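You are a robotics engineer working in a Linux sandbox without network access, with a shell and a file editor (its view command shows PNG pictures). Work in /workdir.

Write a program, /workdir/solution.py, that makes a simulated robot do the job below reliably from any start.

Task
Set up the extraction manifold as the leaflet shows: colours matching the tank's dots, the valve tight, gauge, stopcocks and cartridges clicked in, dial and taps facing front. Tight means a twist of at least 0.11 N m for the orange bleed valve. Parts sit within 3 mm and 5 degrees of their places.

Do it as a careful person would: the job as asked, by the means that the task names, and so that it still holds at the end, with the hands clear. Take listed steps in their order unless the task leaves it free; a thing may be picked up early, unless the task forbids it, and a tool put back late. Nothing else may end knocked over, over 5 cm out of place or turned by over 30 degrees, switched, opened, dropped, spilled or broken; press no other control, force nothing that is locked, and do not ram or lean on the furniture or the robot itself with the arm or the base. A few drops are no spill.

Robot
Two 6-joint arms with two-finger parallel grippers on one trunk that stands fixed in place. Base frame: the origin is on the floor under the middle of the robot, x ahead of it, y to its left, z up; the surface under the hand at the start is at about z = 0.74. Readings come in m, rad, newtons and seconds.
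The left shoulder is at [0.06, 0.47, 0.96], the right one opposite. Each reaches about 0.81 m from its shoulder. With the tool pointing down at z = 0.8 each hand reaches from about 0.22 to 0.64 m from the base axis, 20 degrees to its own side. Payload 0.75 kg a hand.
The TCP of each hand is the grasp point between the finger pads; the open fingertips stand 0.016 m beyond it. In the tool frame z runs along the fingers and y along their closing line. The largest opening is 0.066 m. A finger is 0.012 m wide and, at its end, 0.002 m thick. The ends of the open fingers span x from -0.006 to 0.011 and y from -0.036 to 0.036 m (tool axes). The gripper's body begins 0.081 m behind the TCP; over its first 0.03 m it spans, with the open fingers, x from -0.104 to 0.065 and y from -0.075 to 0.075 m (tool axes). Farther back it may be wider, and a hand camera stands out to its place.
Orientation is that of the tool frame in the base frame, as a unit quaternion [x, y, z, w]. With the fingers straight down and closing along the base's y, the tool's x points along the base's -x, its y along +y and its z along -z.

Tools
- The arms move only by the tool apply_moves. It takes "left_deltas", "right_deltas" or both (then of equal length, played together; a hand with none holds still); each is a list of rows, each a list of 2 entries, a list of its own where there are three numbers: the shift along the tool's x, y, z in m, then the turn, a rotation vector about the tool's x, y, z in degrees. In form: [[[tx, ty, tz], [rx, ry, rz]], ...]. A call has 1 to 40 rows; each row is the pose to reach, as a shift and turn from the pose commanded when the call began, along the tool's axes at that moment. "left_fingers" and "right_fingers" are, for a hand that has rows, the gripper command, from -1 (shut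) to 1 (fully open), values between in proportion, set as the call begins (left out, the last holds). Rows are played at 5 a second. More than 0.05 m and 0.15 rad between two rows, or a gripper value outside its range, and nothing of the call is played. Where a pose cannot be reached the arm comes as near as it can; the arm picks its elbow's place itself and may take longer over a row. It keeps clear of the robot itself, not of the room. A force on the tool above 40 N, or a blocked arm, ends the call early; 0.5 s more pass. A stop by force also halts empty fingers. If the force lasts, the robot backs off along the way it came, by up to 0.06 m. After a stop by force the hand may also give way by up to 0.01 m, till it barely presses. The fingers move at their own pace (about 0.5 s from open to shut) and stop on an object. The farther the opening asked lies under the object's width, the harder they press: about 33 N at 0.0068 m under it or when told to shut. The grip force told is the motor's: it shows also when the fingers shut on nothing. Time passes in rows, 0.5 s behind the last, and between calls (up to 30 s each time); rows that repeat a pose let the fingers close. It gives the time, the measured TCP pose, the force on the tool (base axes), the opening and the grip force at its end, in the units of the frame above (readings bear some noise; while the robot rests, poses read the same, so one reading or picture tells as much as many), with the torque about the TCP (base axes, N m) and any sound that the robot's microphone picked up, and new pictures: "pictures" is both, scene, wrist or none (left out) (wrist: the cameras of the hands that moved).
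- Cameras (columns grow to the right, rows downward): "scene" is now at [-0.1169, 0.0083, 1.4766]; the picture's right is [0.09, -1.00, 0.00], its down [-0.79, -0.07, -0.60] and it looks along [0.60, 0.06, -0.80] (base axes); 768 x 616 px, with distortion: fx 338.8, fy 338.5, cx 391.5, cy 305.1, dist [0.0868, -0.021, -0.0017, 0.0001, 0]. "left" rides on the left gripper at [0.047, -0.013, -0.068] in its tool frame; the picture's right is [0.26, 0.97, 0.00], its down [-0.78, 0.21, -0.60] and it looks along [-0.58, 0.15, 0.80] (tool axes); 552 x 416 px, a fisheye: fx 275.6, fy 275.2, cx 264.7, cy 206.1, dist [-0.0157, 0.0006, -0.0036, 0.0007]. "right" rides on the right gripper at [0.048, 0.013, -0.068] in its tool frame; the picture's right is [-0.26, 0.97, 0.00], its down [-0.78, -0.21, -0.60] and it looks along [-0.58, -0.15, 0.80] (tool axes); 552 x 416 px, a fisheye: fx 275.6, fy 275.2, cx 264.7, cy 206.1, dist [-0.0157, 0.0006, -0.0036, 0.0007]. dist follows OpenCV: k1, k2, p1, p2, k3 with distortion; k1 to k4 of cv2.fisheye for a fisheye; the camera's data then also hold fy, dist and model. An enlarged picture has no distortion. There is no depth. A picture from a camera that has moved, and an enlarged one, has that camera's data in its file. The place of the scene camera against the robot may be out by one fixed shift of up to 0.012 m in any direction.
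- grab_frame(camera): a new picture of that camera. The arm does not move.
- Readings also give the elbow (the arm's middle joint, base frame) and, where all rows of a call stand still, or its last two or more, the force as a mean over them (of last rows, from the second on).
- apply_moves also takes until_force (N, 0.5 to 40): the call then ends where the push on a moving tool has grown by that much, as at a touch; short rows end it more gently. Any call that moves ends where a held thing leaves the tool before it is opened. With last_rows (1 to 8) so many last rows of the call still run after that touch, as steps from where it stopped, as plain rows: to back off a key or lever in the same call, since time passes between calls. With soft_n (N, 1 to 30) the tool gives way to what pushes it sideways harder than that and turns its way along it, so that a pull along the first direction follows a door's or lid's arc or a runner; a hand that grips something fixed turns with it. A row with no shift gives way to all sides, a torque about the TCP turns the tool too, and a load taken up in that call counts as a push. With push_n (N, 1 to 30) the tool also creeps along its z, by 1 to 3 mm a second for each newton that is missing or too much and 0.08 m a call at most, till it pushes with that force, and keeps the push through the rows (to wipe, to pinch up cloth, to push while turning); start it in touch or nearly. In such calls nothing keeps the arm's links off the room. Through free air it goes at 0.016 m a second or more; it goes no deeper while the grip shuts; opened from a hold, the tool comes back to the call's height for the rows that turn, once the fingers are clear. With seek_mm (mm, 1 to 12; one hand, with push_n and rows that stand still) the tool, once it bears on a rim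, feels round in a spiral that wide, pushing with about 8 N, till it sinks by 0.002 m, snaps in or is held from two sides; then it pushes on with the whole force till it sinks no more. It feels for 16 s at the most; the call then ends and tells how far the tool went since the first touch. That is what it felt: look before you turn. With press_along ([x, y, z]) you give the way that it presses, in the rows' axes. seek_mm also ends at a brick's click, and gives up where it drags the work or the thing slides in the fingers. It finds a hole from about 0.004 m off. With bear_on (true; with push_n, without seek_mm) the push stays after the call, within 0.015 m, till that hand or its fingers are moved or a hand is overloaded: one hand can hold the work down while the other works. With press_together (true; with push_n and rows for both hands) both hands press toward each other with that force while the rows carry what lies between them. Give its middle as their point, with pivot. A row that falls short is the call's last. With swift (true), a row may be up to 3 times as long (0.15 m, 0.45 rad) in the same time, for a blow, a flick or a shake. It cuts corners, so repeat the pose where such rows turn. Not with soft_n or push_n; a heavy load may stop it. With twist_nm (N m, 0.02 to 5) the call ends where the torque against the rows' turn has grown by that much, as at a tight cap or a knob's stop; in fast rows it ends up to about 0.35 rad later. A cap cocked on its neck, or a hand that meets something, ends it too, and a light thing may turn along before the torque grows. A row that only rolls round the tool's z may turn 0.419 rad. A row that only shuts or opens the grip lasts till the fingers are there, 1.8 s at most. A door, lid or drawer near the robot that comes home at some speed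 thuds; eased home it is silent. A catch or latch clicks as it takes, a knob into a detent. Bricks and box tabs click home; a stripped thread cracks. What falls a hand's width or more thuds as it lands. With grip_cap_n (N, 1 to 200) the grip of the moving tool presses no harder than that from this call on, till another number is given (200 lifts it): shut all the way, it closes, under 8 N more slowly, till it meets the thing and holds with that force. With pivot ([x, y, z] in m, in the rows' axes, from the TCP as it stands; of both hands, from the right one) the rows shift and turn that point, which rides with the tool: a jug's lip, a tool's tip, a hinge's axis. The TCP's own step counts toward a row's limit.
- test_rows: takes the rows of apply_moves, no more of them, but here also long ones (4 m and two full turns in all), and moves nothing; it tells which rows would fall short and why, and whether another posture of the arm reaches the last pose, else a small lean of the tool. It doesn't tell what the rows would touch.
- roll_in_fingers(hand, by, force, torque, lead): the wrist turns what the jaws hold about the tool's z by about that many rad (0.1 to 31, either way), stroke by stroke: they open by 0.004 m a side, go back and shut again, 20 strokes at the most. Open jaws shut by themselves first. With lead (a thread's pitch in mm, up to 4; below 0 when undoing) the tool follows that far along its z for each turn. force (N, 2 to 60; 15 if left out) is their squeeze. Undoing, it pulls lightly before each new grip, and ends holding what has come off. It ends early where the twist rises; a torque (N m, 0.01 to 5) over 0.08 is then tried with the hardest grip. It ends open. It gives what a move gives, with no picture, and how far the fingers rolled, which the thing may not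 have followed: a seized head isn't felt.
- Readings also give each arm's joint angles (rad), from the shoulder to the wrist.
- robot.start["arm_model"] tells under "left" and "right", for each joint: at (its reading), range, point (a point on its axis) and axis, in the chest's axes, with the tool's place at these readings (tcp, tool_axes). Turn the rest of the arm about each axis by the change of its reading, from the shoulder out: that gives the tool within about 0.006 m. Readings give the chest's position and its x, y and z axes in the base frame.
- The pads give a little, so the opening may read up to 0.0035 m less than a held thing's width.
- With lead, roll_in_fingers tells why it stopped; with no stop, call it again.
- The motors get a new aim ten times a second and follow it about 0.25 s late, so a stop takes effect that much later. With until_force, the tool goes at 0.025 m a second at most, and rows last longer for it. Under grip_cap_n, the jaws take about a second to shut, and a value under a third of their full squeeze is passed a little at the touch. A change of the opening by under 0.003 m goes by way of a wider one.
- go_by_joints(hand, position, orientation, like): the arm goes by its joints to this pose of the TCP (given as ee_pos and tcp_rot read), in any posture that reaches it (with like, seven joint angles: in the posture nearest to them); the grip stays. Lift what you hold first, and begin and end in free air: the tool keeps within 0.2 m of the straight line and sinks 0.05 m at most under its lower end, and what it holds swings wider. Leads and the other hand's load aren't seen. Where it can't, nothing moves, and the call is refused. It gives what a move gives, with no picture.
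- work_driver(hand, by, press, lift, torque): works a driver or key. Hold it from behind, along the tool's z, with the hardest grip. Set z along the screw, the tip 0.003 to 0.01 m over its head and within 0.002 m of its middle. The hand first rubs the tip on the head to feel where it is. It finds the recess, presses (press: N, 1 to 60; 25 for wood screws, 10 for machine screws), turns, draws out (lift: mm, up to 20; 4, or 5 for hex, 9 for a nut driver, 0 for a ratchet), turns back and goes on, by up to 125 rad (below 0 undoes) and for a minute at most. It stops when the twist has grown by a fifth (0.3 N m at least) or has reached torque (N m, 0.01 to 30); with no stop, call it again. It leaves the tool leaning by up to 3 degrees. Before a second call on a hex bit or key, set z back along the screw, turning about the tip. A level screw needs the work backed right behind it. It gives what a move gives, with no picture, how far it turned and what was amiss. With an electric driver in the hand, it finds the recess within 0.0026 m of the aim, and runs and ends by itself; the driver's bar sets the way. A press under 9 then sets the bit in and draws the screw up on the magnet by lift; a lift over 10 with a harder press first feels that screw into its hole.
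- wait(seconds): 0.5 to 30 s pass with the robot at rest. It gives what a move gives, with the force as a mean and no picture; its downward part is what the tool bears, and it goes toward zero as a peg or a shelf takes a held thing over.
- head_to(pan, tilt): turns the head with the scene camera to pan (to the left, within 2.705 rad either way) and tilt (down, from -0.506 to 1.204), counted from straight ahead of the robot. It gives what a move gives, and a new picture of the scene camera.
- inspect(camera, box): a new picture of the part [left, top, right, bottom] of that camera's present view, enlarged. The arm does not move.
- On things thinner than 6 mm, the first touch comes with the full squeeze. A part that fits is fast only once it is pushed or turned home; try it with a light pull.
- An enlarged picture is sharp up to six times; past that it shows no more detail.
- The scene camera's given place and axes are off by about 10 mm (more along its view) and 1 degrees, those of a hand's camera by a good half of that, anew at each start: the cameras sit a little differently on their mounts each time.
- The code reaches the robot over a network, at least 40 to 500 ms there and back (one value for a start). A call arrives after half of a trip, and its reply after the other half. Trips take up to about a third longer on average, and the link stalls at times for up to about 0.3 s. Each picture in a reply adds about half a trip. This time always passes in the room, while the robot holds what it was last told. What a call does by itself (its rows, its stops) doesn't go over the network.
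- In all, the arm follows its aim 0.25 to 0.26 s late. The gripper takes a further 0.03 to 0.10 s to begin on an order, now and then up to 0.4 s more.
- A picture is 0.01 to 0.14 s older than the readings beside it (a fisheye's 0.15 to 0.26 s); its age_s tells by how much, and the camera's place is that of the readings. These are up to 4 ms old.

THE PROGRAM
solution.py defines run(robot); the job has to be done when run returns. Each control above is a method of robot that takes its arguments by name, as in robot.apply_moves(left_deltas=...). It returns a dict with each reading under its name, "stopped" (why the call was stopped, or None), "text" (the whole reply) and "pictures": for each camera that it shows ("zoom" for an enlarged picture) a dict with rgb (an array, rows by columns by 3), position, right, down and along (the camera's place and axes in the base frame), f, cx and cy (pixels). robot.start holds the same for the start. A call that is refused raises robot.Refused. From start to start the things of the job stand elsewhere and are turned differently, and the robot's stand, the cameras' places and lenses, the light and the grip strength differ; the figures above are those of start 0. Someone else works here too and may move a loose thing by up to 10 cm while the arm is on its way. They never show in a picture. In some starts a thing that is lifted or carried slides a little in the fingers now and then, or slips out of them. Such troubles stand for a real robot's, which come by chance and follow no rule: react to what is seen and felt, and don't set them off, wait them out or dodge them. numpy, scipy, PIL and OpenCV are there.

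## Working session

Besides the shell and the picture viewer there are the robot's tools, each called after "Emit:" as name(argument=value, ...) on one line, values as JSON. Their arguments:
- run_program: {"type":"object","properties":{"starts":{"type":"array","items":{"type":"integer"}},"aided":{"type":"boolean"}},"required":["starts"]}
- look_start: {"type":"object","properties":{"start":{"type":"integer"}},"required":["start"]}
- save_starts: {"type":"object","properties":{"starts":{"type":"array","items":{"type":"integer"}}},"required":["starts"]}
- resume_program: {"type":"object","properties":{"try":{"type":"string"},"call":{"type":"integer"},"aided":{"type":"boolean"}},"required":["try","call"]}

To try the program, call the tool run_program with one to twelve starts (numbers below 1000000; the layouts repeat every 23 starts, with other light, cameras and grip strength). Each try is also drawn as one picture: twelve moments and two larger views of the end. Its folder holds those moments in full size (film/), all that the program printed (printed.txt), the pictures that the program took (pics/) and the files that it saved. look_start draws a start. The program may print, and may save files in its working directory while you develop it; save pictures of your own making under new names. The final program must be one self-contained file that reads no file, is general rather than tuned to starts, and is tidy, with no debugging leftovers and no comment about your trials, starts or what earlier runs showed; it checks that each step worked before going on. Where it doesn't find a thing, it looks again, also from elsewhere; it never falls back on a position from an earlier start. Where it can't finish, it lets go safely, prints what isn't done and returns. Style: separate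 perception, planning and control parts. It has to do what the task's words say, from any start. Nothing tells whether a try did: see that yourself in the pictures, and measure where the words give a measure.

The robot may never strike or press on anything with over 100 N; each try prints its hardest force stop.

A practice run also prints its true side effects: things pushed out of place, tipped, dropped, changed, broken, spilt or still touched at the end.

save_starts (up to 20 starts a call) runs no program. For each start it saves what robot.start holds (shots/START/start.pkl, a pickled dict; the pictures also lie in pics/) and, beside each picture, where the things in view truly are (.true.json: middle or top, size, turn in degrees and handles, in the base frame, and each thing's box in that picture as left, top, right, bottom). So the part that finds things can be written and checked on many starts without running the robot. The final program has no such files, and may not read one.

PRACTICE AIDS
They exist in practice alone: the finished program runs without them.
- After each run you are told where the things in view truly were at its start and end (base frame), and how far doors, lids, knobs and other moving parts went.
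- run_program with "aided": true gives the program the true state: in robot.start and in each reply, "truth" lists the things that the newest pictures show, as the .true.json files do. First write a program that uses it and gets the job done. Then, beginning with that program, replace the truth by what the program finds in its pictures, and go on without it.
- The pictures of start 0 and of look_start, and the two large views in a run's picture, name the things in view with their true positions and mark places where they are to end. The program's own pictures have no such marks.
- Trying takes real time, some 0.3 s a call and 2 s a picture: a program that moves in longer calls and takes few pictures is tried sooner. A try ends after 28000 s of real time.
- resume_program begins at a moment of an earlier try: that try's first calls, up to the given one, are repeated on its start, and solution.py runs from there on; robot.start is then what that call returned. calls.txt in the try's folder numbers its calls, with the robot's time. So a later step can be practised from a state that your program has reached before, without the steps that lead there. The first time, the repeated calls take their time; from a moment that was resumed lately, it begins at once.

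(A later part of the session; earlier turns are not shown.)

```bash
cd /workdir; grep -h "^END" runs/046_*/log.txt | cut -c1-150; dev/lg 046_start72 | grep -n "" | sed -n '/red stopcock/,$p' | grep -i -A12 "PLAN.*red\|PRESS_HOME.*red" | cut -c1-190 | head -150
```

```text
END call 1212 t 1913 real 2530 cpu 302 undone []
END call 1056 t 1540 real 2074 cpu 195 undone []
END call 1075 t 1416 real 1983 cpu 197 undone []
END call 1258 t 1740 real 2457 cpu 235 undone ['red stopcock', 'red cartridge']
END call 1078 t 1728 real 2337 cpu 276 undone []
END call 986 t 1635 real 2096 cpu 197 undone []
END call 1106 t 1576 real 2172 cpu 238 undone []
END call 1201 t 1698 real 2386 cpu 316 undone []
132:PLAN call 657 red stopcock right final h 25 lean 30 pick 30@69 put 30@45 gap 7.0 0.0s
133: v117 ok 1/1 r stopcock 83/117 tray 100/5 f0 s2.9 [0.7 -0.4 -0.2 0.3 0.1 0.2] err [13.7 1.6 -0.9] tilt 0/1 yaw 23/24.0
134: v118 ok 1/1 r stopcock 71/119 f100 s2.6 [1.5 -0.2 -0.3 3.1 -1.5 1.4] err [12.6 1.3 -2. ] tilt 2/3 yaw 25/25.3
135: v119 ok 1/1 r+s stopcock 73/98,100/11 lid 94/139,92/40 f98 s2.8 [-0.1 -0.2 -0.2 0.1 -0.3 -0.2] err [9.8 2.5 2.1] tilt 2/1 yaw 1/0.4
136: v121 ok 1/1 r+s stopcock 75/110,79/14 lid 94/107,97/29 f98 s0.7 [0. -0. 0. -0. -0.1 -0.2] err [9.8 2.4 1.6] tilt 2/0 yaw 1/0.3
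137: hover call 682 [-0.3 -0.1 8.3 -0.1 0. 0.1] inhand [0.1 0.9 -0.2 3.2 -1.8 1. ] w 10.9 calls 13
138: call 683  ['went: [0.0007, 0.0008, -0.0009]', 'heard: snap', 'sank; ']
139: click calls 1 off [0.4 0.6 0.3]
140: v123 ok 1/1 r+s stopcock 84/101,100/15 lid 94/103,100/24 f100 s1.4 [-0.1 -0.2 -0.1 0.7 -0.8 0.5] err [9.4 2.9 1.4] tilt 0/2 yaw 1/0.9
141:SEATED call 690 t 968 real 1401 red stopcock misfit 0.1 0.2 1.5 0.6 [0.481, -0.008, 0.879] -89.0 0
142:PLAN call 690 yellow stopcock right final h 25 lean 20 pick 20@45 put 20@45 gap 7.0 0.0s
143: v125 ok 1/1 r stopcock 83/111 tray 0/0 f0 s1.6 [-0.1 0.1 -0.1 0.7 0.1 0.3] err [12.9 1. -1.5] tilt 0/1 yaw 0/0.5
144: v126 ok 1/1 r stopcock 81/112 f100 s1.8 [1. -0.1 0.1 1.8 -0.4 0.4] err [12.8 1.4 -1.4] tilt 1/2 yaw 1/1.1
--
174:PLAN call 794 red cartridge right final h 42 lean 30 pick 30@-255 put 31@46 gap 7.0 0.1s
175: v149 ok 1/1 r cartridge 91/161 tray 0/0 f98 s1.7 [0.5 -0.8 -0.3 -0.3 -0.2 -0. ] err [12.9 1.3 -1.3] tilt 0/0
176: v150 ok 1/1 r cartridge 68/124 f98 s0.6 [-0.4 1.3 -0.2 1. 0.4 0. ] err [12.9 0.8 -1.7] tilt 0/1
177: light F [8.7, 9.0, 2.5] w 0.0147 g 7.3 tq [-0.19, 0.34, 0.01]
178: v151 ok 2/5 r+s cartridge 58/154,80/5 stopcock 78/37,88/34 f74 s2.3 [0.7 -0.9 -0.8 -4.6 -1.5 -0. ] err [11.3 3.2 -0.2] tilt 1/4 alt 0.56 0.60 0.61 0.59 0.60
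179: v153 ok 1/5 r+s cartridge 54/167,0/4 stopcock 88/34,97/29 f78 s1.1 [0.1 -0.2 -0.1 -0.3 0. -0. ] err [10.7 3.4 0.2] tilt 4/0 alt 0.54 0.58 0.53 0.56 0.58
180: hover call 828 [0.1 -0. 9.8 -0.2 -0.1 0.1] inhand [-0.1 1. -1.5 -3.6 -1. -0.1] w 14.7 calls 23
181: call 830 wait ['heard: pop']
182: call 838 wait ['heard: snap, snap']
183: click calls 10 off [1. 0.2 -2. ]
184: v155 ok 1/1 r+s cartridge 81/185,92/13 stopcock 100/22,100/16 f89 s2.8 [0. -1.3 1.8 -0.5 -0.4 -0. ] err [9.3 1.8 1.2] tilt 0/1
185:SEATED call 843 t 1135 real 1607 red cartridge misfit 0.1 -0.3 0.1 0.0 [0.485, -0.007, 0.923] -146.0 0
186:PLAN call 843 red stopcock left final h 17 lean 60 pick 61@2 put 61@1 gap 7.0 1.9s
187: v157 ok 1/1 l stopcock 92/89 cartridge 72/43 f50 s4.4 [-0.3 -0.1 0.4 -0.3 0.6 -0.5] err [9.3 2.1 1.6] tilt 0/0 yaw 1/1.1
188:PRESS_HOME call 847 red stopcock fast False misfit [0.4 0.5 0.2 0.5]
189: TRUTH call 857 red extraction cartridge moved [0.485, -0.009, 0.923] -> [0.483, -0.005, 0.923] tilt 0 1
190: call 857  ['went: [-0.0019, 0.0031, -0.0007]']
191: call 858  ['went: [-0.0006, -0.0026, -0.0005]']
192: click calls 6 off [-2.3 0.4 -1.3]
193:MISHAP call 858 red stopcock it did not click | click < click < press_home < step
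194: v158 ok 1/1 l+s stopcock 97/116,0/0 cartridge 74/46,0/0 f86 s2.6 [0.1 -0.4 0.7 0.8 1.2 0.9] err [9.7 2.7 1.2] tilt 0/1 yaw 1/1.6
195: v160 ok 1/1 s tank 100/90 valve 96/28 s2.7 [0.1 0.3 0.1 0.1 -0. 0.1] 
196: v161 ok 1/1 s tray 81/216 s1.9 [0.3 -0.1 -0.2 -0. 0. -0.1] 
197: v162 ok 1/1 s mat 96/182 s8.1 [0.3 0. -0.8 0.4 0.7 0.1] 
198: v163 ok 1/1 s lid 98/200 tank 99/105 stopcock 86/35 s0.9 [-0.7 0.2 0.7 0.1 -0. 0.2] err [8.7 2.2 2.3] tilt 0/0 yaw 1/0.9
199:SEATED call 874 t 1206 real 1700 lid misfit 1.3 0.5 0.2 0.4 [0.484, -0.09, 0.868] -89.0 0
200: v164 ok 1/1 s stopcock 100/17 s0.2 [0. -0. -0. -0. 0. -0.2] err [9.2 1.9 2. ] tilt 0/1 yaw 1/1.5
--
205:PLAN call 876 red stopcock right final h 17 lean 75 pick 76@1 put 76@1 gap 7.0 2.7s
206: v168 ok 1/1 r stopcock 98/112 cartridge 73/26 f0 s1.9 [-0.3 0. -0. 0.1 0.4 -0.1] err [9. 1.8 2. ] tilt 0/1 yaw 1/1.3
207:PRESS_HOME call 879 red stopcock fast False misfit [0.4 -0.7 0.1 0.4]
208: call 885 go_by_joints ['heard: pop']
209: call 886 wait ['heard: snap']
210: click calls 2 off [-0. 0. -0.1]
211: v169 ok 1/1 r+s stopcock 99/112,0/0 cartridge 80/40,0/0 f63 s2.0 [0.4 0.4 -0.2 0.3 0.8 -0.4] err [9.6 1.3 1.8] tilt 0/1 yaw 1/0.9
212: home err [9.6 1.3 1.8] tilt 0/1 yaw 1/0.9
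213:SEATED call 891 t 1228 real 1726 red stopcock misfit 0.9 -0.9 1.0 -0.1 [0.479, -0.007, 0.879] -89.0 0
214:PLAN call 891 yellow cartridge right final h 42 lean 20 pick 20@-15 put 21@46 gap 7.0 0.1s
215: v171 ok 1/1 r cartridge 92/159 tray 83/52 f100 s2.5 [-0. 0.1 0.4 -0.1 0.1 0. ] err [12.8 1.6 -0.7] tilt 0/0
216: v172 ok 1/1 r cartridge 87/124 f100 s1.3 [1.2 -0. -0.2 -0.6 -0.6 -0. ] err [12.8 1.3 -1.3] tilt 0/1
217: light F [2.2, 1.4, -1.0] w 0.0151 g 7.2 tq [0.06, -0.15, -0.02]
218: v173 ok 1/1 r+s cartridge 82/164,100/12 stopcock 83/35,85/34 f90 s1.9 [-0.3 0.2 -0. 0.2 0.2 0. ] err [8.8 1.2 2.7] tilt 1/0
219: v175 ok 1/1 r+s cartridge 84/174,100/14 stopcock 94/32,87/30 f95 s1.2 [0.2 -0. 0. -0. -0.2 -0. ] err [8.5 2.1 2.8] tilt 1/1
--
263:PLAN call 1040 red cartridge left final h 42 lean 40 pick 39@-45 put 39@-45 gap 7.0 0.1s
264: v201 ok 1/1 l cartridge 76/144 f53 s2.8 [0.1 -0.1 0. -0.5 -0.7 -0. ] err [9.4 2.3 2. ] tilt 0/1
265:PRESS_HOME call 1044 red cartridge fast False misfit [0.3 -0.5 0.6 0. ]
266: call 1051 wait ['heard: pop']
267: call 1054  ['went: [0.0017, -0.0019, -0.0017]']
268: call 1055  ['went: [0.0038, -0.0024, -0.0015]']
269: click calls 6 off [6.9 -5.9 -3.1]
270:MISHAP call 1055 red cartridge it did not click | click < click < press_home < step
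271: TRUTH call 1058 red stopcock moved [0.481, -0.01, 0.88] -> [0.482, -0.01, 0.885] tilt 8 8
272: TRUTH call 1059 red stopcock moved [0.482, -0.01, 0.885] -> [0.482, -0.009, 0.915] tilt 8 8
273:PLAN call 1059 red cartridge left final h 42 lean 40 pick 43@-44 put 39@-89 held 0.1s
274: TRUTH call 1060 red stopcock moved [0.482, -0.009, 0.915] -> [0.48, 0.005, 0.902] tilt 8 12
275: TRUTH call 1061 red stopcock moved [0.48, 0.005, 0.902] -> [0.479, 0.002, 0.919] tilt 12 11
276: TRUTH call 1063 red stopcock moved [0.479, 0.002, 0.921] -> [0.481, 0.005, 0.904] tilt 11 11
277: v202 FAIL 1/5 l+s cartridge 18/96,20/46 stopcock 23/30,9/34 f97 s3.9 [0. 0. 0. 0. 0. 0.] err [8.3 0.8 -0. ] tilt 11/1 alt 0.19 0.85 0.85 0.85 0.85
278:MISHAP call 1066 red cartridge it is not seen in the fingers, or its seat is not | look_in_hand < look < bring < place < step
279: TRUTH call 1068 red stopcock moved [0.481, 0.006, 0.901] -> [0.482, 0.005, 0.928] tilt 12 12
280: TRUTH call 1069 red stopcock moved [0.482, 0.005, 0.928] -> [0.231, 0.413, 0.985] tilt 12 41
281: v204 ok 1/1 s tank 100/91 valve 100/28 s4.9 [0.2 -0.1 0.1 0. -0. 0.1] 
282: v205 ok 1/1 s tray 86/217 s1.0 [0.2 -0. -0.1 -0. 0. -0. ] 
283: v206 ok 1/1 s mat 100/179 s2.4 [0.4 0. -0.2 0.1 0.1 0. ] 
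284: v207 ok 1/1 s lid 97/195 tank 99/105 stopcock 9/33 s1.2 [-0.5 -0.1 0.6 -0. -0. -0. ] err [9.2 2.4 2.6] tilt 0/0 yaw 0/0.7
285:SEATED call 1074 t 1470 real 2100 lid misfit 1.1 0.6 0.1 0.1 [0.484, -0.091, 0.868] -90.0 0
--
287:PLAN call 1074 red cartridge left final h 42 lean 40 pick 9@-0 put 40@-10 held 0.1s
288: TRUTH call 1075 red stopcock moved [0.23, 0.414, 0.984] -> [0.469, -0.009, 0.904] tilt 41 11
289: TRUTH call 1076 red stopcock moved [0.469, -0.009, 0.904] -> [0.47, -0.011, 0.918] tilt 11 10
290: TRUTH call 1078 red stopcock moved [0.47, -0.011, 0.92] -> [0.47, -0.01, 0.906] tilt 9 11
291: v208 FAIL 1/5 l+s cartridge 25/129,20/5 stopcock 25/32,9/33 f71 s4.5 [0. 0. 0. 0. 0. 0.] err [10.5 1.9 0.4] tilt 11/1 alt 0.26 0.71 0.72 0.74 0.69
292:MISHAP call 1081 red cartridge it is not seen in the fingers, or its seat is not | look_in_hand < look < bring < place < step
293: TRUTH call 1083 red stopcock moved [0.469, -0.01, 0.903] -> [0.469, -0.01, 0.93] tilt 11 11
294: TRUTH call 1084 red stopcock moved [0.469, -0.01, 0.93] -> [0.23, 0.414, 0.986] tilt 11 41
295: TRUTH call 1085 red stopcock moved [0.23, 0.414, 0.986] -> [0.262, -0.013, 0.778] tilt 41 41
296: TRUTH call 1086 red stopcock moved [0.262, -0.013, 0.778] -> [0.263, -0.017, 0.772] tilt 41 41
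297: TRUTH call 1088 red stopcock moved [0.263, -0.017, 0.771] -> [0.263, -0.016, 0.757] tilt 41 41
298: lower 9.2 calls 6 off [1.6 -3.2]
299: TRUTH call 1092 red stopcock moved [0.263, -0.016, 0.754] -> [0.254, -0.014, 0.746] tilt 46 88
--
308:PLAN call 1103 red cartridge right final h 43 lean 60 pick 31@-94 put 60@-12 gap 4.0 0.5s
309: v216 pin red cartridge True 0.80 0.80 [0.265 -0.055 0.75 ] err [10.3 3.8 1.3] tilt 88/88
310: TRUTH call 1113 red stopcock moved [0.254, -0.014, 0.746] -> [0.255, -0.013, 0.785] tilt 88 88
311: v217 ok 1/1 r cartridge 77/93 f98 s0.5 [-0.5 0.5 -0. 0.2 0.5 0. ] err [10.8 2.6 1.3] tilt 88/89
312: TRUTH call 1116 red stopcock moved [0.255, -0.013, 0.786] -> [0.483, -0.01, 0.897] tilt 88 1
313: TRUTH call 1117 red stopcock moved [0.483, -0.01, 0.897] -> [0.487, -0.015, 0.909] tilt 1 1
314: TRUTH call 1119 red stopcock moved [0.487, -0.015, 0.912] -> [0.484, -0.01, 0.897] tilt 1 1
315: v218 FAIL 1/5 r+s cartridge 55/119,0/0 stopcock 21/34,0/0 f87 s1.9 [0. 0. 0. 0. 0. 0.] err [8.7 0.7 1.9] tilt 1/1 alt 0.57 0.59 0.59 0.34 0.59
316:MISHAP call 1122 red cartridge it is not seen in the fingers, or its seat is not | look_in_hand < look < bring < place < step
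317: TRUTH call 1124 red stopcock moved [0.483, -0.01, 0.894] -> [0.482, -0.012, 0.922] tilt 1 1
318: TRUTH call 1125 red stopcock moved [0.482, -0.012, 0.922] -> [0.221, -0.423, 0.987] tilt 1 52
319: TRUTH call 1126 red stopcock moved [0.221, -0.423, 0.987] -> [0.263, -0.076, 0.771] tilt 52 61
320: TRUTH call 1127 red stopcock moved [0.263, -0.076, 0.771] -> [0.263, -0.075, 0.765] tilt 61 61
--
332:PLAN call 1144 red cartridge left final h 27 lean 60 pick 27@58 put 60@3 gap 7.0 0.1s
333: v226 pin red cartridge True 0.70 0.70 [0.292 -0.037 0.751] err [9.9 0.3 2.5] tilt 88/88
334: TRUTH call 1153 red stopcock moved [0.262, -0.077, 0.747] -> [0.265, -0.078, 0.79] tilt 87 87
335: v227 ok 1/1 l cartridge 72/119 f100 s0.9 [-0.6 -0.3 0.2 -0. -0.3 -0. ] err [9.8 -0.2 2.5] tilt 87/88
336: TRUTH call 1156 red stopcock moved [0.265, -0.078, 0.79] -> [0.482, -0.013, 0.903] tilt 87 1
337: TRUTH call 1157 red stopcock moved [0.482, -0.013, 0.903] -> [0.487, -0.014, 0.909] tilt 1 2
338: TRUTH call 1159 red stopcock moved [0.487, -0.015, 0.91] -> [0.484, -0.014, 0.9] tilt 2 1
339: v228 FAIL 1/5 l+s cartridge 76/118,0/0 stopcock 20/30,0/0 f100 s1.5 [0. 0. 0. 0. 0. 0.] err [9.8 1.7 2.1] tilt 1/0 alt 0.76 0.76 0.77 0.76 0.76
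340:MISHAP call 1162 red cartridge it is not seen in the fingers, or its seat is not | look_in_hand < look < bring < place < step
341: TRUTH call 1164 red stopcock moved [0.483, -0.014, 0.898] -> [0.482, -0.014, 0.926] tilt 1 1
342: TRUTH call 1165 red stopcock moved [0.482, -0.014, 0.926] -> [0.234, 0.413, 0.992] tilt 1 51
343: TRUTH call 1166 red stopcock moved [0.234, 0.413, 0.992] -> [0.321, 0.026, 0.771] tilt 51 50
344: TRUTH call 1167 red stopcock moved [0.321, 0.026, 0.771] -> [0.321, 0.026, 0.765] tilt 50 51
--
356:PLAN call 1184 red cartridge left final h 26 lean 90 pick 3@-59 put 90@-102 gap 7.0 0.6s
357: v236 pin red cartridge True 0.71 0.71 [0.357 -0.008 0.752] err [9.4 1.4 2.6] tilt 88/88
358: TRUTH call 1193 red stopcock moved [0.322, 0.028, 0.747] -> [0.322, 0.028, 0.786] tilt 87 87
359: v237 ok 1/3 l cartridge 65/105 f98 s2.0 [-0.2 1.1 -0.4 -0.6 -0.6 0.1] err [9.6 1.3 2.2] tilt 87/87 alt 0.65 0.65 0.65
360: TRUTH call 1196 red stopcock moved [0.323, 0.028, 0.787] -> [0.478, -0.007, 0.903] tilt 87 0
361: TRUTH call 1197 red stopcock moved [0.478, -0.007, 0.903] -> [0.479, -0.004, 0.909] tilt 0 2
362: TRUTH call 1199 red stopcock moved [0.479, -0.003, 0.91] -> [0.478, -0.008, 0.9] tilt 2 0
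363: v238 ok 1/5 l+s cartridge 78/95,90/62 stopcock 17/24,29/31 f94 s2.0 [-0.1 0.1 0.1 0.2 0.5 -0. ] err [10. 2. 2.3] tilt 0/1 alt 0.83 0.83 0.83 0.83 0.86
364: TRUTH call 1203 red stopcock moved [0.478, -0.008, 0.898] -> [0.479, -0.004, 0.902] tilt 0 2
365: TRUTH call 1205 red stopcock moved [0.479, -0.004, 0.903] -> [0.479, -0.008, 0.891] tilt 2 1
366: v240 ok 1/5 l+s cartridge 81/95,80/65 stopcock 43/35,38/26 f92 s1.6 [0.1 0.1 0.1 0.1 0. 0. ] err [9.2 2.1 2.9] tilt 1/1 alt 0.81 0.79 0.79 0.79 0.82
367: hover call 1208 [-0.3 0.2 11.4 -0.1 -0.1 0.1] inhand [-0.4 -0.1 0.3 -0.5 -0.3 -0. ] w 14.1 calls 13
368: TRUTH call 1209 red stopcock moved [0.479, -0.008, 0.891] -> [0.479, -0.008, 0.884] tilt 1 1
--
376:PLAN call 1225 red cartridge left final h 26 lean 90 pick 9@-0 put 90@1 held 0.1s
377: v242 ok 1/1 s tank 100/91 valve 93/28 s3.1 [0.2 -0. -0. -0. 0. -0. ] 
378: v243 ok 1/1 s tray 90/216 s0.9 [0.2 -0. -0.2 -0. -0. -0. ] 
379: v244 ok 1/1 s mat 96/168 s0.7 [0.2 -0. -0.1 0. -0. 0. ] 
380: v245 ok 1/1 s lid 97/192 tank 99/105 stopcock 10/31 s0.5 [0.1 0. 0. 0. 0. -0.1] err [9.3 1.9 2.9] tilt 0/0 yaw 0/0.4
381:SEATED call 1230 t 1704 real 2414 lid misfit 0.5 0.3 0.1 -0.2 [0.485, -0.09, 0.868] -90.0 0
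382:SURVEY call 1230 tank [0.495 -0.087 0.743] lost [] lying ['red cartridge']
383: TRUTH call 1231 red stopcock moved [0.227, 0.413, 1.013] -> [0.254, -0.005, 0.78] tilt 84 84
384: TRUTH call 1232 red stopcock moved [0.254, -0.005, 0.78] -> [0.254, -0.006, 0.773] tilt 84 84
385: TRUTH call 1234 red stopcock moved [0.254, -0.006, 0.773] -> [0.254, -0.007, 0.759] tilt 84 84
386: TRUTH call 1236 red stopcock moved [0.253, -0.006, 0.759] -> [0.254, -0.007, 0.746] tilt 84 84
387: lower 2.0 calls 8 off [-0.3 -1.2]
```

```bash
cd /workdir; for d in runs/046_*; do echo "== $d"; sed -n '/PLAN.*cartridge/,$p' $d/log.txt | grep "PLAN\|heard\|PRESS_HOME\|click calls\|hover\|MISHAP\|went" | sed -E 's/PLAN call [0-9]+ ([a-z])[a-z]+ (cart|stop)[a-z]+ (.)[a-z]+ final h ([0-9]+) lean ([-0-9]+) pick [^ ]+ put ([^ ]+).*/\n\1 \2 \3 h\4 \6/; s/ +hover call [0-9]+ \[ *([-0-9.]+) +([-0-9.]+) .*/hv(\1,\2)/; s/ +call ([0-9]+) [a-z_]+ .*heard: ([a-z, ]+).*/\1:\2/; s/ +click calls ([0-9]+) off +/n\1 /; s/PRESS_HOME.*/HOME/; s/ +call.*went.*/seek/; s/MISHAP call [0-9]+ (.*) \|.*/MISHAP(\1)/' | tr '\n' ' ' | sed -E 's/  ([a-z] (cart|stop))/\n\1/g; s/\[ +/[/g; s/  +/ /g' | cut -c1-150 | head -14; echo; done
```

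```text
== runs/046_start102
 r cart r h42 51@45 hv(0.2,-0.1) 1024:snap, pop n8 [0.5 0.4 -0.6]
r stop r h17 60@16 HOME 1038:snap n0 [0. 0. 0.]
y cart r h42 41@48 hv(-0.3,-0.3) 1077:snap, pop n8 [0.6 0.7 0.2]
y stop l h17 60@1 HOME 1092:snap n0 [0. 0. 0.]
y stop r h17 59@1 HOME 1107:pop 1113:snap n4 [0.2 0.1 -0.9]
g cart r h42 31@47 hv(0.2,-0.) 1155:snap n8 [0.6 -0. -0.3]
b cart r h42 21@46 hv(0.3,-0.4) 1190:snap, pop n4 [0.6 0.1 -0.3]
b stop r h17 60@-14 HOME 1204:snap n0 [0. 0. 0.] 

== runs/046_start103
 r cart r h42 41@50 hv(0.2,0.) 877:snap, pop n10 [0.8 0.9 0. ]
r stop l h17 60@-9 HOME 891:snap n0 [0. 0. 0.]
y cart r h42 41@36 hv(-0.1,-0.1) 929:snap n8 [0.9 -0.2 -0.2] 930:pop
y stop r h17 61@6 HOME 942:snap n0 [0. 0. 0.]
g cart r h42 31@37 hv(0.1,0.1) 978:snap, pop n8 [0.5 0.3 -0.2]
g stop r h17 60@-9 HOME 992:snap n0 [0. 0. 0.]
b cart r h42 21@37 hv(0.4,0.) 1028:snap, pop n3 [1. 0.3 -1.2]
b stop r h17 60@-9 HOME 1043:snap 1045:pop 1047:snap n2 [0.8 -0. -0.1] 

== runs/046_start70
 r cart r h42 41@47 hv(0.2,0.3) 836:snap, pop n6 [0.4 0.3 0.2]
r stop r h17 61@2 HOME 850:snap n0 [0. 0. 0.]
y cart r h42 31@32 hv(0.1,0.2) 894:snap 895:pop n6 [0.9 0.2 -0.2]
y stop r h17 61@-13 HOME 908:snap n0 [0. 0. 0.]
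g cart r h42 20@32 hv(-0.5,-0.) 948:snap n6 [0.4 -0.3 -0.1]
b cart r h42 20@47 hv(-0.3,0.1) 989:snap, pop n6 [0.6 0.5 -0.2]
b stop r h17 60@-13 HOME 1003:snap n0 [0. 0. 0.]
b stop r h17 60@2 HOME n0 [0. 0. 0.]
b stop r h17 60@2 HOME n0 [0. 0. 0.]
b stop r h17 60@2 HOME n0 [0. 0. 0.]
b stop r h17 60@-13 HOME 1065:pop 1066:snap n0 [0. 0. 0.] 

== runs/046_start72
 r cart r h42 31@46 hv(0.1,-0.) 830:pop 838:snap, snap n10 [1. 0.2 -2. ]
r stop l h17 61@1 HOME seek seek n6 [-2.3 0.4 -1.3] MISHAP(red stopcock it did not click)
r stop r h17 76@1 HOME 885:pop 886:snap n2 [-0. 0. -0.1]
y cart r h42 21@46 hv(-0.2,-0.2) 930:snap, pop n6 [0.9 0.3 -0.3]
y stop r h17 60@-14 HOME 944:snap n0 [0. 0. 0.]
g cart r h42 21@46 hv(-0.2,0.2) 987:snap, pop n4 [-0.1 -0.2 0.3]
g stop r h17 60@-14 HOME 1000:snap n0 [0. 0. 0.]
b cart r h42 21@46 hv(-0.2,-0.3) 1034:snap n4 [0.6 0. 0.2]
r cart l h42 39@-45 HOME 1051:pop seek seek n6 [6.9 -5.9 -3.1] MISHAP(red cartridge it did not click)
r cart l h42 39@-89 MISHAP(red cartridge it is not seen in the fingers, or its seat is not)
r cart l h42 40@-10 MISHAP(red cartridge it is not seen in the fingers, or its seat is not)
r cart r h43 60@-12 MISHAP(red cartridge it is not seen in the fingers, or its seat is not)
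r cart l h27 60@3 MISHAP(red cartridge it is not seen in the fingers, or its seat is not)
r cart l h26 90@-102 hv(-0.3,0.2) seek seek n12 [4.4 -1.4 -3.6] MISHAP(red cartridge it did not click)

== runs/046_start73
 r cart r h43 61@33 hv(-0.1,0.1) 880:snap n6 [0.5 -0.1 1.2]
y cart r h59 76@18 MISHAP(yellow cartridge it is not seen where it was)
y cart r h42 51@48 hv(0.,0.2) 940:snap, pop n8 [0.2 0.5 -0.5]
y stop r h17 60@16 HOME 954:snap n0 [0. 0. 0.]
g cart r h42 31@46 hv(0.3,0.1) 990:snap 991:pop n8 [0.3 0.2 -0.1]
g stop l h17 61@-14 HOME 1005:snap n0 [0. 0. 0.]
b cart r h12 91@-13 hv(-0.1,-0.1) 1050:pop 1056:snap n10 [-0.1 0.6 -1.1]
b stop r h17 61@-14 HOME 1070:snap n0 [0. 0. 0.] 

== runs/046_start75
 r cart r h43 61@46 hv(-0.4,0.9) 841:snap, pop n6 [0.6 0.1 -0.1]
r stop l h17 60@16 HOME 855:snap n0 [0. 0. 0.]
y cart r h42 50@60 hv(-0.1,-0.1) 894:snap n6 [0.5 0.4 -0.5]
g cart r h42 30@45 hv(0.2,-0.2) 931:snap n8 [0.8 -0. -1.6]
b cart r h42 20@46 hv(0.4,0.2) 964:snap, pop n4 [0.3 0.4 -0.3]
b stop r h17 60@-15 HOME 978:snap n0 [0. 0. 0.] 

== runs/046_start76
 r cart r h43 61@46 hv(0.2,0.4) 926:snap n8 [0.7 0.1 0.2]
y cart r h42 51@48 hv(-0.,-0.2) 965:pop 970:snap n8 [0.8 0.6 -0.5]
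y stop l h17 60@16 HOME 985:snap 986:pop 987:snap n0 [0. 0. 0.]
g cart r h42 30@47 hv(0.,0.4) 1023:snap, pop n3 [2.8 3.5 -6.3]
g stop r h17 60@1 HOME 1038:snap n0 [0. 0. 0.]
b cart r h42 20@46 hv(-0.1,-0.1) 1079:pop 1085:snap n8 [0.9 0.9 -2.3]
b stop r h17 60@-14 HOME 1098:snap n0 [0. 0. 0.] 

== runs/046_start78
 r cart r h43 60@60 hv(-0.,-0.4) 990:snap 991:pop n6 [-0.7 0.1 -0.4]
r stop l h17 60@16 HOME 1005:snap n0 [0. 0. 0.] 1006:pop
r stop l h17 60@16 HOME 1026:snap n5 [0.9 -0.6 -2.1]
y cart r h42 51@45 hv(-0.2,0.1) 1071:snap, pop n8 [0.5 0.4 -0.4]
y stop l h17 61@15 HOME 1086:snap n0 [0. 0. 0.] 1087:pop
y stop l h17 60@15 HOME 1099:snap n0 [0. 0. 0.]
g cart r h42 40@45 hv(-0.,0.) 1138:snap, pop n8 [0.9 0.3 0.1]
g stop l h17 60@-14 HOME 1153:snap n0 [0. 0. 0.]
b cart r h42 31@46 hv(-0.2,-0.1) 1193:snap n4 [0. 0.3 -0.1] 
```

```bash
cd /workdir; dev/lg 046_start70 | sed -n '/call 99[0-9] blue stopcock/,$p' | cut -c1-190 | head -40; dev/lg 046_start102 | grep -A12 "PRESS_HOME call 108" | cut -c1-190
```

```text
PLAN call 995 blue stopcock right final h 17 lean 60 pick 60@-13 put 60@-13 gap 7.0 3.3s
 v173 ok 1/1 r stopcock 75/61 cartridge 67/39 f50 s1.8 [0.1 0.1 0.1 0.2 0.2 0.2] err [0.7 -0.7 0.9] tilt 0/0 yaw 2/1.9
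PRESS_HOME call 998 blue stopcock fast False misfit [0.4 0.1 0. 0. ]
 call 1003  ['heard: snap']
 click calls 0 off [0. 0. 0.]
 v174 ok 1/1 r+s stopcock 94/104,0/0 cartridge 78/45,0/0 f98 s2.7 [0.2 -0.2 -0.3 0.2 0.5 -6.8] err [1.1 -0.5 -0.3] tilt 0/0 yaw -5/-4.9
 home err [1.1 -0.5 -0.3] tilt 0/0 yaw -5/-4.9
PLAN call 1008 blue stopcock right final h 17 lean 60 pick 60@-5 put 60@2 gap 7.0 3.3s
 v176 ok 1/1 r stopcock 86/85 cartridge 61/41 f0 s1.1 [-0.1 0.1 0.1 -0.1 -0.2 0.1] err [0.9 -0.4 -0.3] tilt 0/0 yaw -5/-4.8
PRESS_HOME call 1011 blue stopcock fast True misfit [0.3 -0.2 0.2 -6.9]
 click calls 0 off [0. 0. 0.]
 v177 ok 1/1 r+s stopcock 97/115,0/0 cartridge 88/43,100/2 f100 s1.8 [0.5 -0.1 0.1 0.1 -0.1 -6.6] err [1.5 0.4 -0.3] tilt 0/0 yaw -5/-4.4
 home err [1.5 0.4 -0.3] tilt 0/0 yaw -5/-4.4
PLAN call 1024 blue stopcock right final h 17 lean 60 pick 60@-4 put 60@2 gap 7.0 4.2s
 v179 ok 1/1 r stopcock 88/78 cartridge 55/44 f0 s1.2 [-0.3 -0.1 0.1 -0. -0. -0.2] err [1.1 0.3 -0.3] tilt 0/0 yaw -5/-4.6
PRESS_HOME call 1027 blue stopcock fast True misfit [0.4 -0.2 0.2 -6.7]
 click calls 0 off [0. 0. 0.]
 v180 ok 1/1 r+s stopcock 96/115,0/0 cartridge 90/42,100/3 f99 s1.8 [1.1 0.2 -0.1 0.1 0.3 -6.4] err [1.5 0.5 -0.3] tilt 0/0 yaw -5/-4.4
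 home err [1.5 0.5 -0.3] tilt 0/0 yaw -5/-4.4
PLAN call 1040 blue stopcock right final h 17 lean 60 pick 60@-4 put 60@2 gap 7.0 4.0s
 v182 ok 1/1 r stopcock 85/82 cartridge 64/44 f50 s1.5 [-0.5 -0.1 0.1 -0. -0.2 -0.1] err [1. 0.4 -0.2] tilt 0/0 yaw -5/-4.5
PRESS_HOME call 1043 blue stopcock fast True misfit [0.2 -0.3 0.3 -6.5]
 click calls 0 off [0. 0. 0.]
 v183 ok 1/1 r+s stopcock 97/115,0/0 cartridge 83/42,100/2 f100 s1.7 [0.6 0.1 0. 0.1 -0. -6.1] err [1.4 0.5 -0.2] tilt 0/0 yaw -5/-4.2
 home err [1.4 0.5 -0.2] tilt 0/0 yaw -5/-4.2
PLAN call 1056 blue stopcock right final h 17 lean 60 pick 60@-19 put 60@-13 gap 4.0 3.7s
 v185 ok 1/1 r stopcock 80/59 cartridge 79/43 f50 s1.4 [-0.5 -0.1 0.1 0. -0.2 -0.6] err [0.9 0.4 -0.1] tilt 0/0 yaw -5/-4.7
PRESS_HOME call 1059 blue stopcock fast True misfit [0.3 -0.2 0.2 -6.7]
 call 1065  ['heard: pop']
 call 1066 go_by_joints ['heard: snap']
 click calls 0 off [0. 0. 0.]
 v186 ok 1/1 r+s stopcock 94/89,0/0 cartridge 82/44,0/0 f100 s1.5 [0.3 -0. -0.6 -0. 0.5 -1.4] err [1.4 -0.2 -0.3] tilt 0/1 yaw 1/0.6
 home err [1.4 -0.2 -0.3] tilt 0/1 yaw 1/0.6
SEATED call 1072 t 1410 real 1978 blue stopcock misfit 0.6 -0.4 0.8 -1.8 [0.53, -0.17, 0.879] -89.0 0
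 v188 ok 1/1 s lid 98/188 tank 99/101 stopcock 100/16 s1.6 [-0.9 -0.1 0.9 -0.3 0.1 -0.6] err [-0.4 0.1 1. ] tilt 0/0 yaw 2/1.8
SEATED call 1075 t 1416 real 1983 lid misfit 0.5 0.5 0.2 0.1 [0.531, -0.088, 0.868] -88.0 0
FINAL red stopco z879 y-88 t0 | red cartri z923 y-148 t0 | yellow sto z879 y-88 t0 | yellow car z923 y32 t0 | green stop z879 y-88 t0 | green cart z923 y-58 t0 | blue stopc z879 y-89 t0 | bl
END call 1075 t 1416 real 1983 cpu 197 undone []
PRESS_HOME call 1087 yellow stopcock fast False misfit [0.5 -0.3 0.5 2.8]
 call 1092  ['heard: snap']
 click calls 0 off [0. 0. 0.]
 v200 ok 1/1 l+s stopcock 99/124,0/0 cartridge 76/46,0/0 f100 s3.0 [-0.7 0.1 0.1 -0. 0.8 0.9] err [5.1 4.1 0. ] tilt 0/1 yaw 4/4.5
 home err [5.1 4.1 0. ] tilt 0/1 yaw 4/4.5
PLAN call 1097 yellow stopcock right final h 17 lean 60 pick 59@4 put 59@1 gap 7.0 1.9s
 v202 ok 1/1 r stopcock 93/95 cartridge 65/46 f50 s2.0 [-0. 0.2 0. 0.3 -0.6 -0. ] err [4.8 4.1 0. ] tilt 0/0 yaw 4/4.4
PRESS_HOME call 1101 yellow stopcock fast True misfit [0.1 -0. 0.5 3.7]
 call 1107  ['heard: pop']
 call 1113 wait ['heard: snap']
 click calls 4 off [0.2 0.1 -0.9]
 v203 ok 1/1 r+s stopcock 100/125,0/0 cartridge 64/47,0/0 f98 s1.6 [-0.7 -0.5 -0.1 -0.2 -0.5 0.5] err [4.5 4.8 -0. ] tilt 0/0 yaw 0/1.1
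 home err [4.5 4.8 -0. ] tilt 0/0 yaw 0/1.1
```

```bash
cd /workdir; for k in 70 73 75 76 78 102 103; do dev/lm 046_start$k 3 170; done | grep -v "^ *TRUTH.*valve" | head -120; dev/lm 046_start72 3 170 | head -30
```

```text
== /workdir/runs/046_start70
 v31 ok 1/1 l+s valve 89/114,88/26 tank 89/55,100/20 f100 s1.1 [-0. 0. -0.8 0. 0. -0. ] err [-0.6 2.9 0.9] tilt 0/0
 v33 ok 1/1 l+s valve 89/114,96/26 tank 89/61,95/20 f100 s1.4 [-0.1 0. -0.8 0. 0.1 -0. ] err [-1.3 3.1 1.1] tilt 0/0
 v35 ok 1/1 l+s valve 90/116,96/27 tank 85/54,95/20 f100 s0.6 [0.1 -0. -0.3 -0. -0.1 -0. ] err [-1.3 3.1 0.8] tilt 0/0
 tighten 304 ('left', 8, 29.92829271287374) -4 -1 -0 -4 -2 -6 -9 -8 -6 -11 -8 -1 -8 -5 -7 -5 -4 -4 -5 4 13 13 16 16 [0.526, 0.069, 0.796]
== /workdir/runs/046_start73
 v31 ok 1/1 l+s valve 89/110,94/32 tank 97/67,95/19 f100 s1.8 [0. -0. -1. -0.1 -0. 0. ] err [9.9 6.5 0.6] tilt 0/1
 v33 ok 1/1 l+s valve 83/112,100/29 tank 98/66,100/18 f100 s1.7 [-0. 0. -0.9 -0. 0.1 -0. ] err [10.7 5.7 0.7] tilt 0/1
 v35 ok 1/1 l+s valve 86/110,100/30 tank 100/67,100/18 f100 s1.1 [-0. -0. -0. -0. 0. 0.] err [10.8 5.6 0.8] tilt 0/1
 tighten 300 ('left', 9, 20.420849469989385) 3 4 6 -5 -3 1 -2 -3 3 3 7 -2 -4 -3 -2 0 1 9 -3 15 21 18 18 [0.531, 0.169, 0.796]
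 v150 ok 1/1 r+s cartridge 75/142,52/29 stopcock 81/16,0/0 f91 s3.0 [-0.8 -2.2 -1.2 -1.8 0.2 0.1] err [7.8 7.4 0.6] tilt 0/1
SEATED 885 t 1449 red cartridge misfit 2.0 0.1 1.5 0.0 [0.533, 0.093, 0.923] -141.0 0
PLAN 885 yellow cartridge right final h 59 lean 75 pick 13@-209 put 76@18 gap 4.0 1.0s
MISHAP 888 yellow cartridge it is not seen where it was
== /workdir/runs/046_start75
 v29 ok 1/1 l+s valve 93/108,95/37 tank 98/60,96/24 f100 s2.0 [-0. -0.1 -1.3 -0.2 -0.1 -0. ] err [14.9 -3.5 0.5] tilt 0/1
 v31 ok 1/1 l+s valve 90/108,95/37 tank 98/59,96/27 f100 s1.6 [0. -0. -0.8 -0.1 -0. -0. ] err [15.7 -4.2 0.8] tilt 0/1
 v33 ok 1/1 l+s valve 91/108,95/37 tank 98/59,96/27 f100 s1.3 [0. 0. -0.1 -0. -0. -0. ] err [15.7 -4.2 0.8] tilt 0/1
 tighten 257 ('left', 12, 20.055724555492613) 3 7 -2 7 -3 2 10 5 0 5 2 2 1 -3 35 35 30 [0.482, 0.219, 0.796]
== /workdir/runs/046_start76
 v29 ok 1/1 l+s valve 90/110,97/32 tank 87/55,96/24 f98 s1.7 [-0.1 -0. -1.3 -0. 0.2 -0. ] err [-0. -6.7 0.1] tilt 0/1
 v31 ok 1/1 l+s valve 89/110,100/32 tank 88/56,96/24 f100 s1.4 [-0. 0. -0.8 -0. 0.1 -0. ] err [0.2 -6.7 0.4] tilt 0/1
 v33 ok 1/1 l+s valve 87/110,100/32 tank 91/54,96/24 f100 s0.9 [0.1 0. -0. 0. -0.1 -0. ] err [0.3 -6.8 0.4] tilt 0/1
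 tighten 259 ('left', 12, 19.839138888612002) 8 3 10 -0 8 6 9 11 2 -0 0 2 6 3 27 28 37 [0.48, 0.219, 0.796]
== /workdir/runs/046_start78
 v31 ok 1/1 l+s valve 81/110,93/42 tank 88/67,100/20 f99 s1.5 [-0. 0.1 -0.8 0. 0. 0. ] err [1.4 3.8 0.8] tilt 0/1
 v33 ok 1/1 l+s valve 84/110,88/41 tank 90/68,100/22 f100 s1.4 [-0. 0. -0.9 -0. 0.1 -0. ] err [1.4 3.7 1. ] tilt 0/1
 v35 ok 1/1 l+s valve 79/112,95/42 tank 91/66,100/22 f100 s1.3 [-0. 0. -0.4 0. 0. 0. ] err [1.2 3.7 0.6] tilt 0/1
 tighten 319 ('left', 8, 9.893183534175543) 3 -3 4 -1 3 1 -2 -2 -2 4 4 0 -2 13 3 4 -4 12 4 4 -5 20 25 28 [0.534, 0.168, 0.796]
SEATED 696 t 1037 red tube misfit 0.9 1.4 0.4 0.0 [0.537, 0.09, 0.795] 45.0 0
 v98 pin lid True 0.37 0.54 0.56 0.36 0.54 [0.702 0.465 0.765] err [120.2 22. -7.2] tilt 0/1 yaw 96/-85.4
PLAN 734 lid left to [0.49 0.38] tilt 0 h 36 lean 35 pick 36@-10 put 35@-120 0.7s
 v99 FAIL 1/2 l lid 29/146 f94 s3.5 [0. 0. 0. 0. 0. 0.] err [120.2 22. -7.2] tilt 0/1 yaw 96/-85.4
MISHAP 738 lid it is not seen where it was
 v120 ok 1/1 r stopcock 71/109 tray 100/13 f0 s3.2 [-0. 0.1 -0.1 -0.4 0.2 0.9] err [8.4 1.4 -1.8] tilt 0/1 yaw -131/-130.5
 v121 ok 1/1 r stopcock 72/109 f97 s2.6 [1.8 0.5 -2.2 -0.2 -2.5 1.3] err [7.9 -0.4 -4.4] tilt 2/2 yaw -128/-129.2
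 v122 ok 3/5 r+s stopcock 70/106,88/8 lid 96/148,96/45 f89 s3.1 [-1.2 -0.2 2.2 1.5 -2. 24.5] err [3.1 3.6 2. ] tilt 1/3 yaw 25/25.1
MISHAP 814 blue stopcock it has turned in the fingers
PLAN 877 yellow stopcock right final h 28 lean 50 pick 50@60 put 50@61 0.1s
 v138 ok 1/1 r stopcock 82/103 tray 0/0 f0 s1.0 [-0.1 -0. -0. 0.3 0.3 -0.1] err [8. -0.1 -2. ] tilt 0/1 yaw 0/0.2
 v139 ok 1/1 r stopcock 89/108 f93 s1.5 [0.4 0.2 0.3 1.2 0.8 0.1] err [7.6 0.9 -2.4] tilt 1/1 yaw 0/0.3
 TURNED yellow stopcock 0.0 0.91 -> 0.78
 v140 ok 1/2 r+s stopcock 87/105,100/2 lid 87/133,89/36 f66 s1.8 [-0. -0.2 -0.1 -0. -0.2 -0.4] err [2.1 3.9 1.8] tilt 1/1 yaw 0/0.1
 TURNED yellow stopcock 0.0 0.93 -> 0.78
 v146 pin green stopcock True 0.94 0.57 0.94 [0.384 -0.248 0.754] err [6. 1.8 -0.6] tilt 90/89
 v147 ok 1/1 r stopcock 99/87 f100 s2.2 [1.1 0.5 -0.9 -2.4 0.1 6. ] err [6.3 1.8 -1. ] tilt 92/92
 v148 ok 1/1 r+s stopcock 80/94,77/31 lid 85/137,92/48 f96 s1.5 [-0.1 -0.1 -0.1 -0.4 0.2 -0. ] err [2.9 3.1 1. ] tilt 1/1 yaw 0/0.7
 TURNED green stopcock 0.0 0.82 -> 0.57
== /workdir/runs/046_start102
 v35 ok 1/1 l+s valve 91/116,100/36 tank 81/67,100/19 f92 s0.6 [0. -0. 0. -0. -0. -0.] err [6.6 5.8 0.1] tilt 0/0
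 v37 ok 1/1 l+s valve 93/116,100/35 tank 85/65,100/19 f94 s1.0 [-0. -0. -0. 0. 0. -0.] err [6.6 5.9 0.1] tilt 0/0
 v39 ok 1/1 l+s valve 91/116,100/34 tank 82/65,100/19 f92 s0.6 [0. 0. -0. -0. -0. -0.] err [6.6 5.9 0.1] tilt 0/0
 tighten 356 ('left', 9, 30.006489301630626) 11 9 -4 -9 -1 -1 -6 -2 -6 -1 -7 -5 -5 1 -8 -6 -2 -7 17 21 17 16 12 15 12 15 20 18 17 14 [0.533, 0.119, 0.796]
MISHAP 356 valve it did not get tight
 v57 ok 1/1 l+s valve 92/118,100/29 tank 93/58,100/19 f50 s2.2 [-0.2 -0. -0.3 0.1 0.2 0. ] err [6.5 6. 0. ] tilt 0/0
 v59 ok 1/1 l+s valve 94/116,100/34 tank 81/68,100/19 f95 s1.0 [0.1 0. 0.2 -0.1 -0. -0. ] err [6.5 6. 0.2] tilt 0/0
 v61 ok 1/1 l+s valve 94/116,100/34 tank 84/69,100/19 f94 s0.5 [0. 0. 0. -0. 0. -0.] err [6.5 6. 0.2] tilt 0/0
 tighten 410 ('left', 9, 30.153528514077365) 5 4 18 26 19 [0.533, 0.119, 0.796]
 v76 ok 1/1 r rack 96/102 f38 s1.2 [-0.3 0. 0.3 0. 0.1 -0.1] err [6.1 3.3 -0.6] tilt 3/2 yaw -166/14.6
 v77 ok 1/1 r rack 92/90 f77 s1.0 [0.2 0.7 -0.3 -0. -0.2 -0.4] err [5.8 3.1 -0.2] tilt 2/2 yaw -166/14.3
 489  ['heard: thud', 'stopped in row 8 (right hand): the held thing left the tool; ']
MISHAP 489 rack stopped in row 8 (right hand): the held thing left the tool; 
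== /workdir/runs/046_start103
 v35 ok 1/1 l+s valve 90/123,96/24 tank 99/71,100/22 f100 s3.6 [0. -0.2 -0.6 -0.3 -0.1 -0. ] err [6.3 4.1 0.5] tilt 0/1
 v37 ok 1/1 l+s valve 93/110,100/24 tank 93/74,100/22 f97 s2.8 [0. 0. -0.7 0.2 0. -0. ] err [6. 4.4 0.8] tilt 0/1
 v39 ok 1/1 l+s valve 88/109,100/22 tank 97/61,100/23 f100 s1.2 [0. 0.1 -0. 0. 0. 0. ] err [6. 4.4 0.9] tilt 0/1
 tighten 359 ('left', 6, 40.2825475332557) -9 -9 -20 -18 -19 -24 -2 -16 -9 -8 2 -13 6 -9 2 -11 -16 2 -21 -5 -1 -12 -14 -15 -12 -11 9 -3 13 8 8 [0.555, 0.071, 0.796]
== /workdir/runs/046_start72
 v31 ok 1/1 l+s valve 82/108,93/27 tank 77/56,100/20 f100 s1.4 [-0.1 -0.1 -1. -0.2 0. -0. ] err [10.7 2.6 1.9] tilt 0/1
 v33 ok 1/1 l+s valve 84/110,100/25 tank 80/59,100/19 f100 s0.9 [-0. -0. -0.3 -0. 0.1 -0. ] err [10.7 2.6 1.6] tilt 0/1
 v35 ok 1/1 l+s valve 83/109,100/27 tank 82/55,100/19 f100 s0.8 [-0. -0. -0.1 -0. 0.2 -0. ] err [10.7 2.5 1.6] tilt 0/1
 tighten 300 ('left', 10, 30.044150275545007) 11 9 4 2 -1 -2 -7 1 1 -3 1 0 9 2 -1 4 15 29 33 19 28 33 31 [0.483, 0.069, 0.796]
 v50 ok 1/1 r rack 99/128 f89 s1.0 [-0.2 0. 0.2 0. 0. -0.1] err [9.6 1.8 1. ] tilt 0/0 yaw -165/15.4
 v51 ok 1/1 r rack 99/90 f100 s1.0 [0.4 1.1 0.2 0.2 0.1 0.2] err [10.2 1.8 0.6] tilt 0/0 yaw -165/15.2
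 381  ['stopped in row 8 (right hand): the held thing left the tool; ']
MISHAP 381 rack stopped in row 8 (right hand): the held thing left the tool; 
PLAN 843 red stopcock left final h 17 lean 60 pick 61@2 put 61@1 1.9s
 v157 ok 1/1 l stopcock 92/89 cartridge 72/43 f50 s4.4 [-0.3 -0.1 0.4 -0.3 0.6 -0.5] err [9.3 2.1 1.6] tilt 0/0 yaw 1/1.1
PRESS_HOME 847 red stopcock fast False misfit [0.4 0.5 0.2 0.5]
 TRUTH 857 red extraction cartridge moved [0.485, -0.009, 0.923] -> [0.483, -0.005, 0.923] tilt 0 1
 857  ['went: [-0.0019, 0.0031, -0.0007]']
 858  ['went: [-0.0006, -0.0026, -0.0005]']
 click calls 6 off [-2.3 0.4 -1.3]
MISHAP 858 red stopcock it did not click
 1054  ['went: [0.0017, -0.0019, -0.0017]']
 1055  ['went: [0.0038, -0.0024, -0.0015]']
 click calls 6 off [6.9 -5.9 -3.1]
MISHAP 1055 red cartridge it did not click
 TRUTH 1058 red stopcock moved [0.481, -0.01, 0.88] -> [0.482, -0.01, 0.885] tilt 8 8
 TRUTH 1059 red stopcock moved [0.482, -0.01, 0.885] -> [0.482, -0.009, 0.915] tilt 8 8
PLAN 1059 red cartridge left final h 42 lean 40 pick 43@-44 put 39@-89 held 0.1s
 TRUTH 1060 red stopcock moved [0.482, -0.009, 0.915] -> [0.48, 0.005, 0.902] tilt 8 12
 TRUTH 1061 red stopcock moved [0.48, 0.005, 0.902] -> [0.479, 0.002, 0.919] tilt 12 11
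 TRUTH 1063 red stopcock moved [0.479, 0.002, 0.921] -> [0.481, 0.005, 0.904] tilt 11 11
 v202 FAIL 1/5 l+s cartridge 18/96,20/46 stopcock 23/30,9/34 f97 s3.9 [0. 0. 0. 0. 0. 0.] err [8.3 0.8 -0. ] tilt 11/1
MISHAP 1066 red cartridge it is not seen in the fingers, or its seat is not
 TRUTH 1068 red stopcock moved [0.481, 0.006, 0.901] -> [0.482, 0.005, 0.928] tilt 12 12
```

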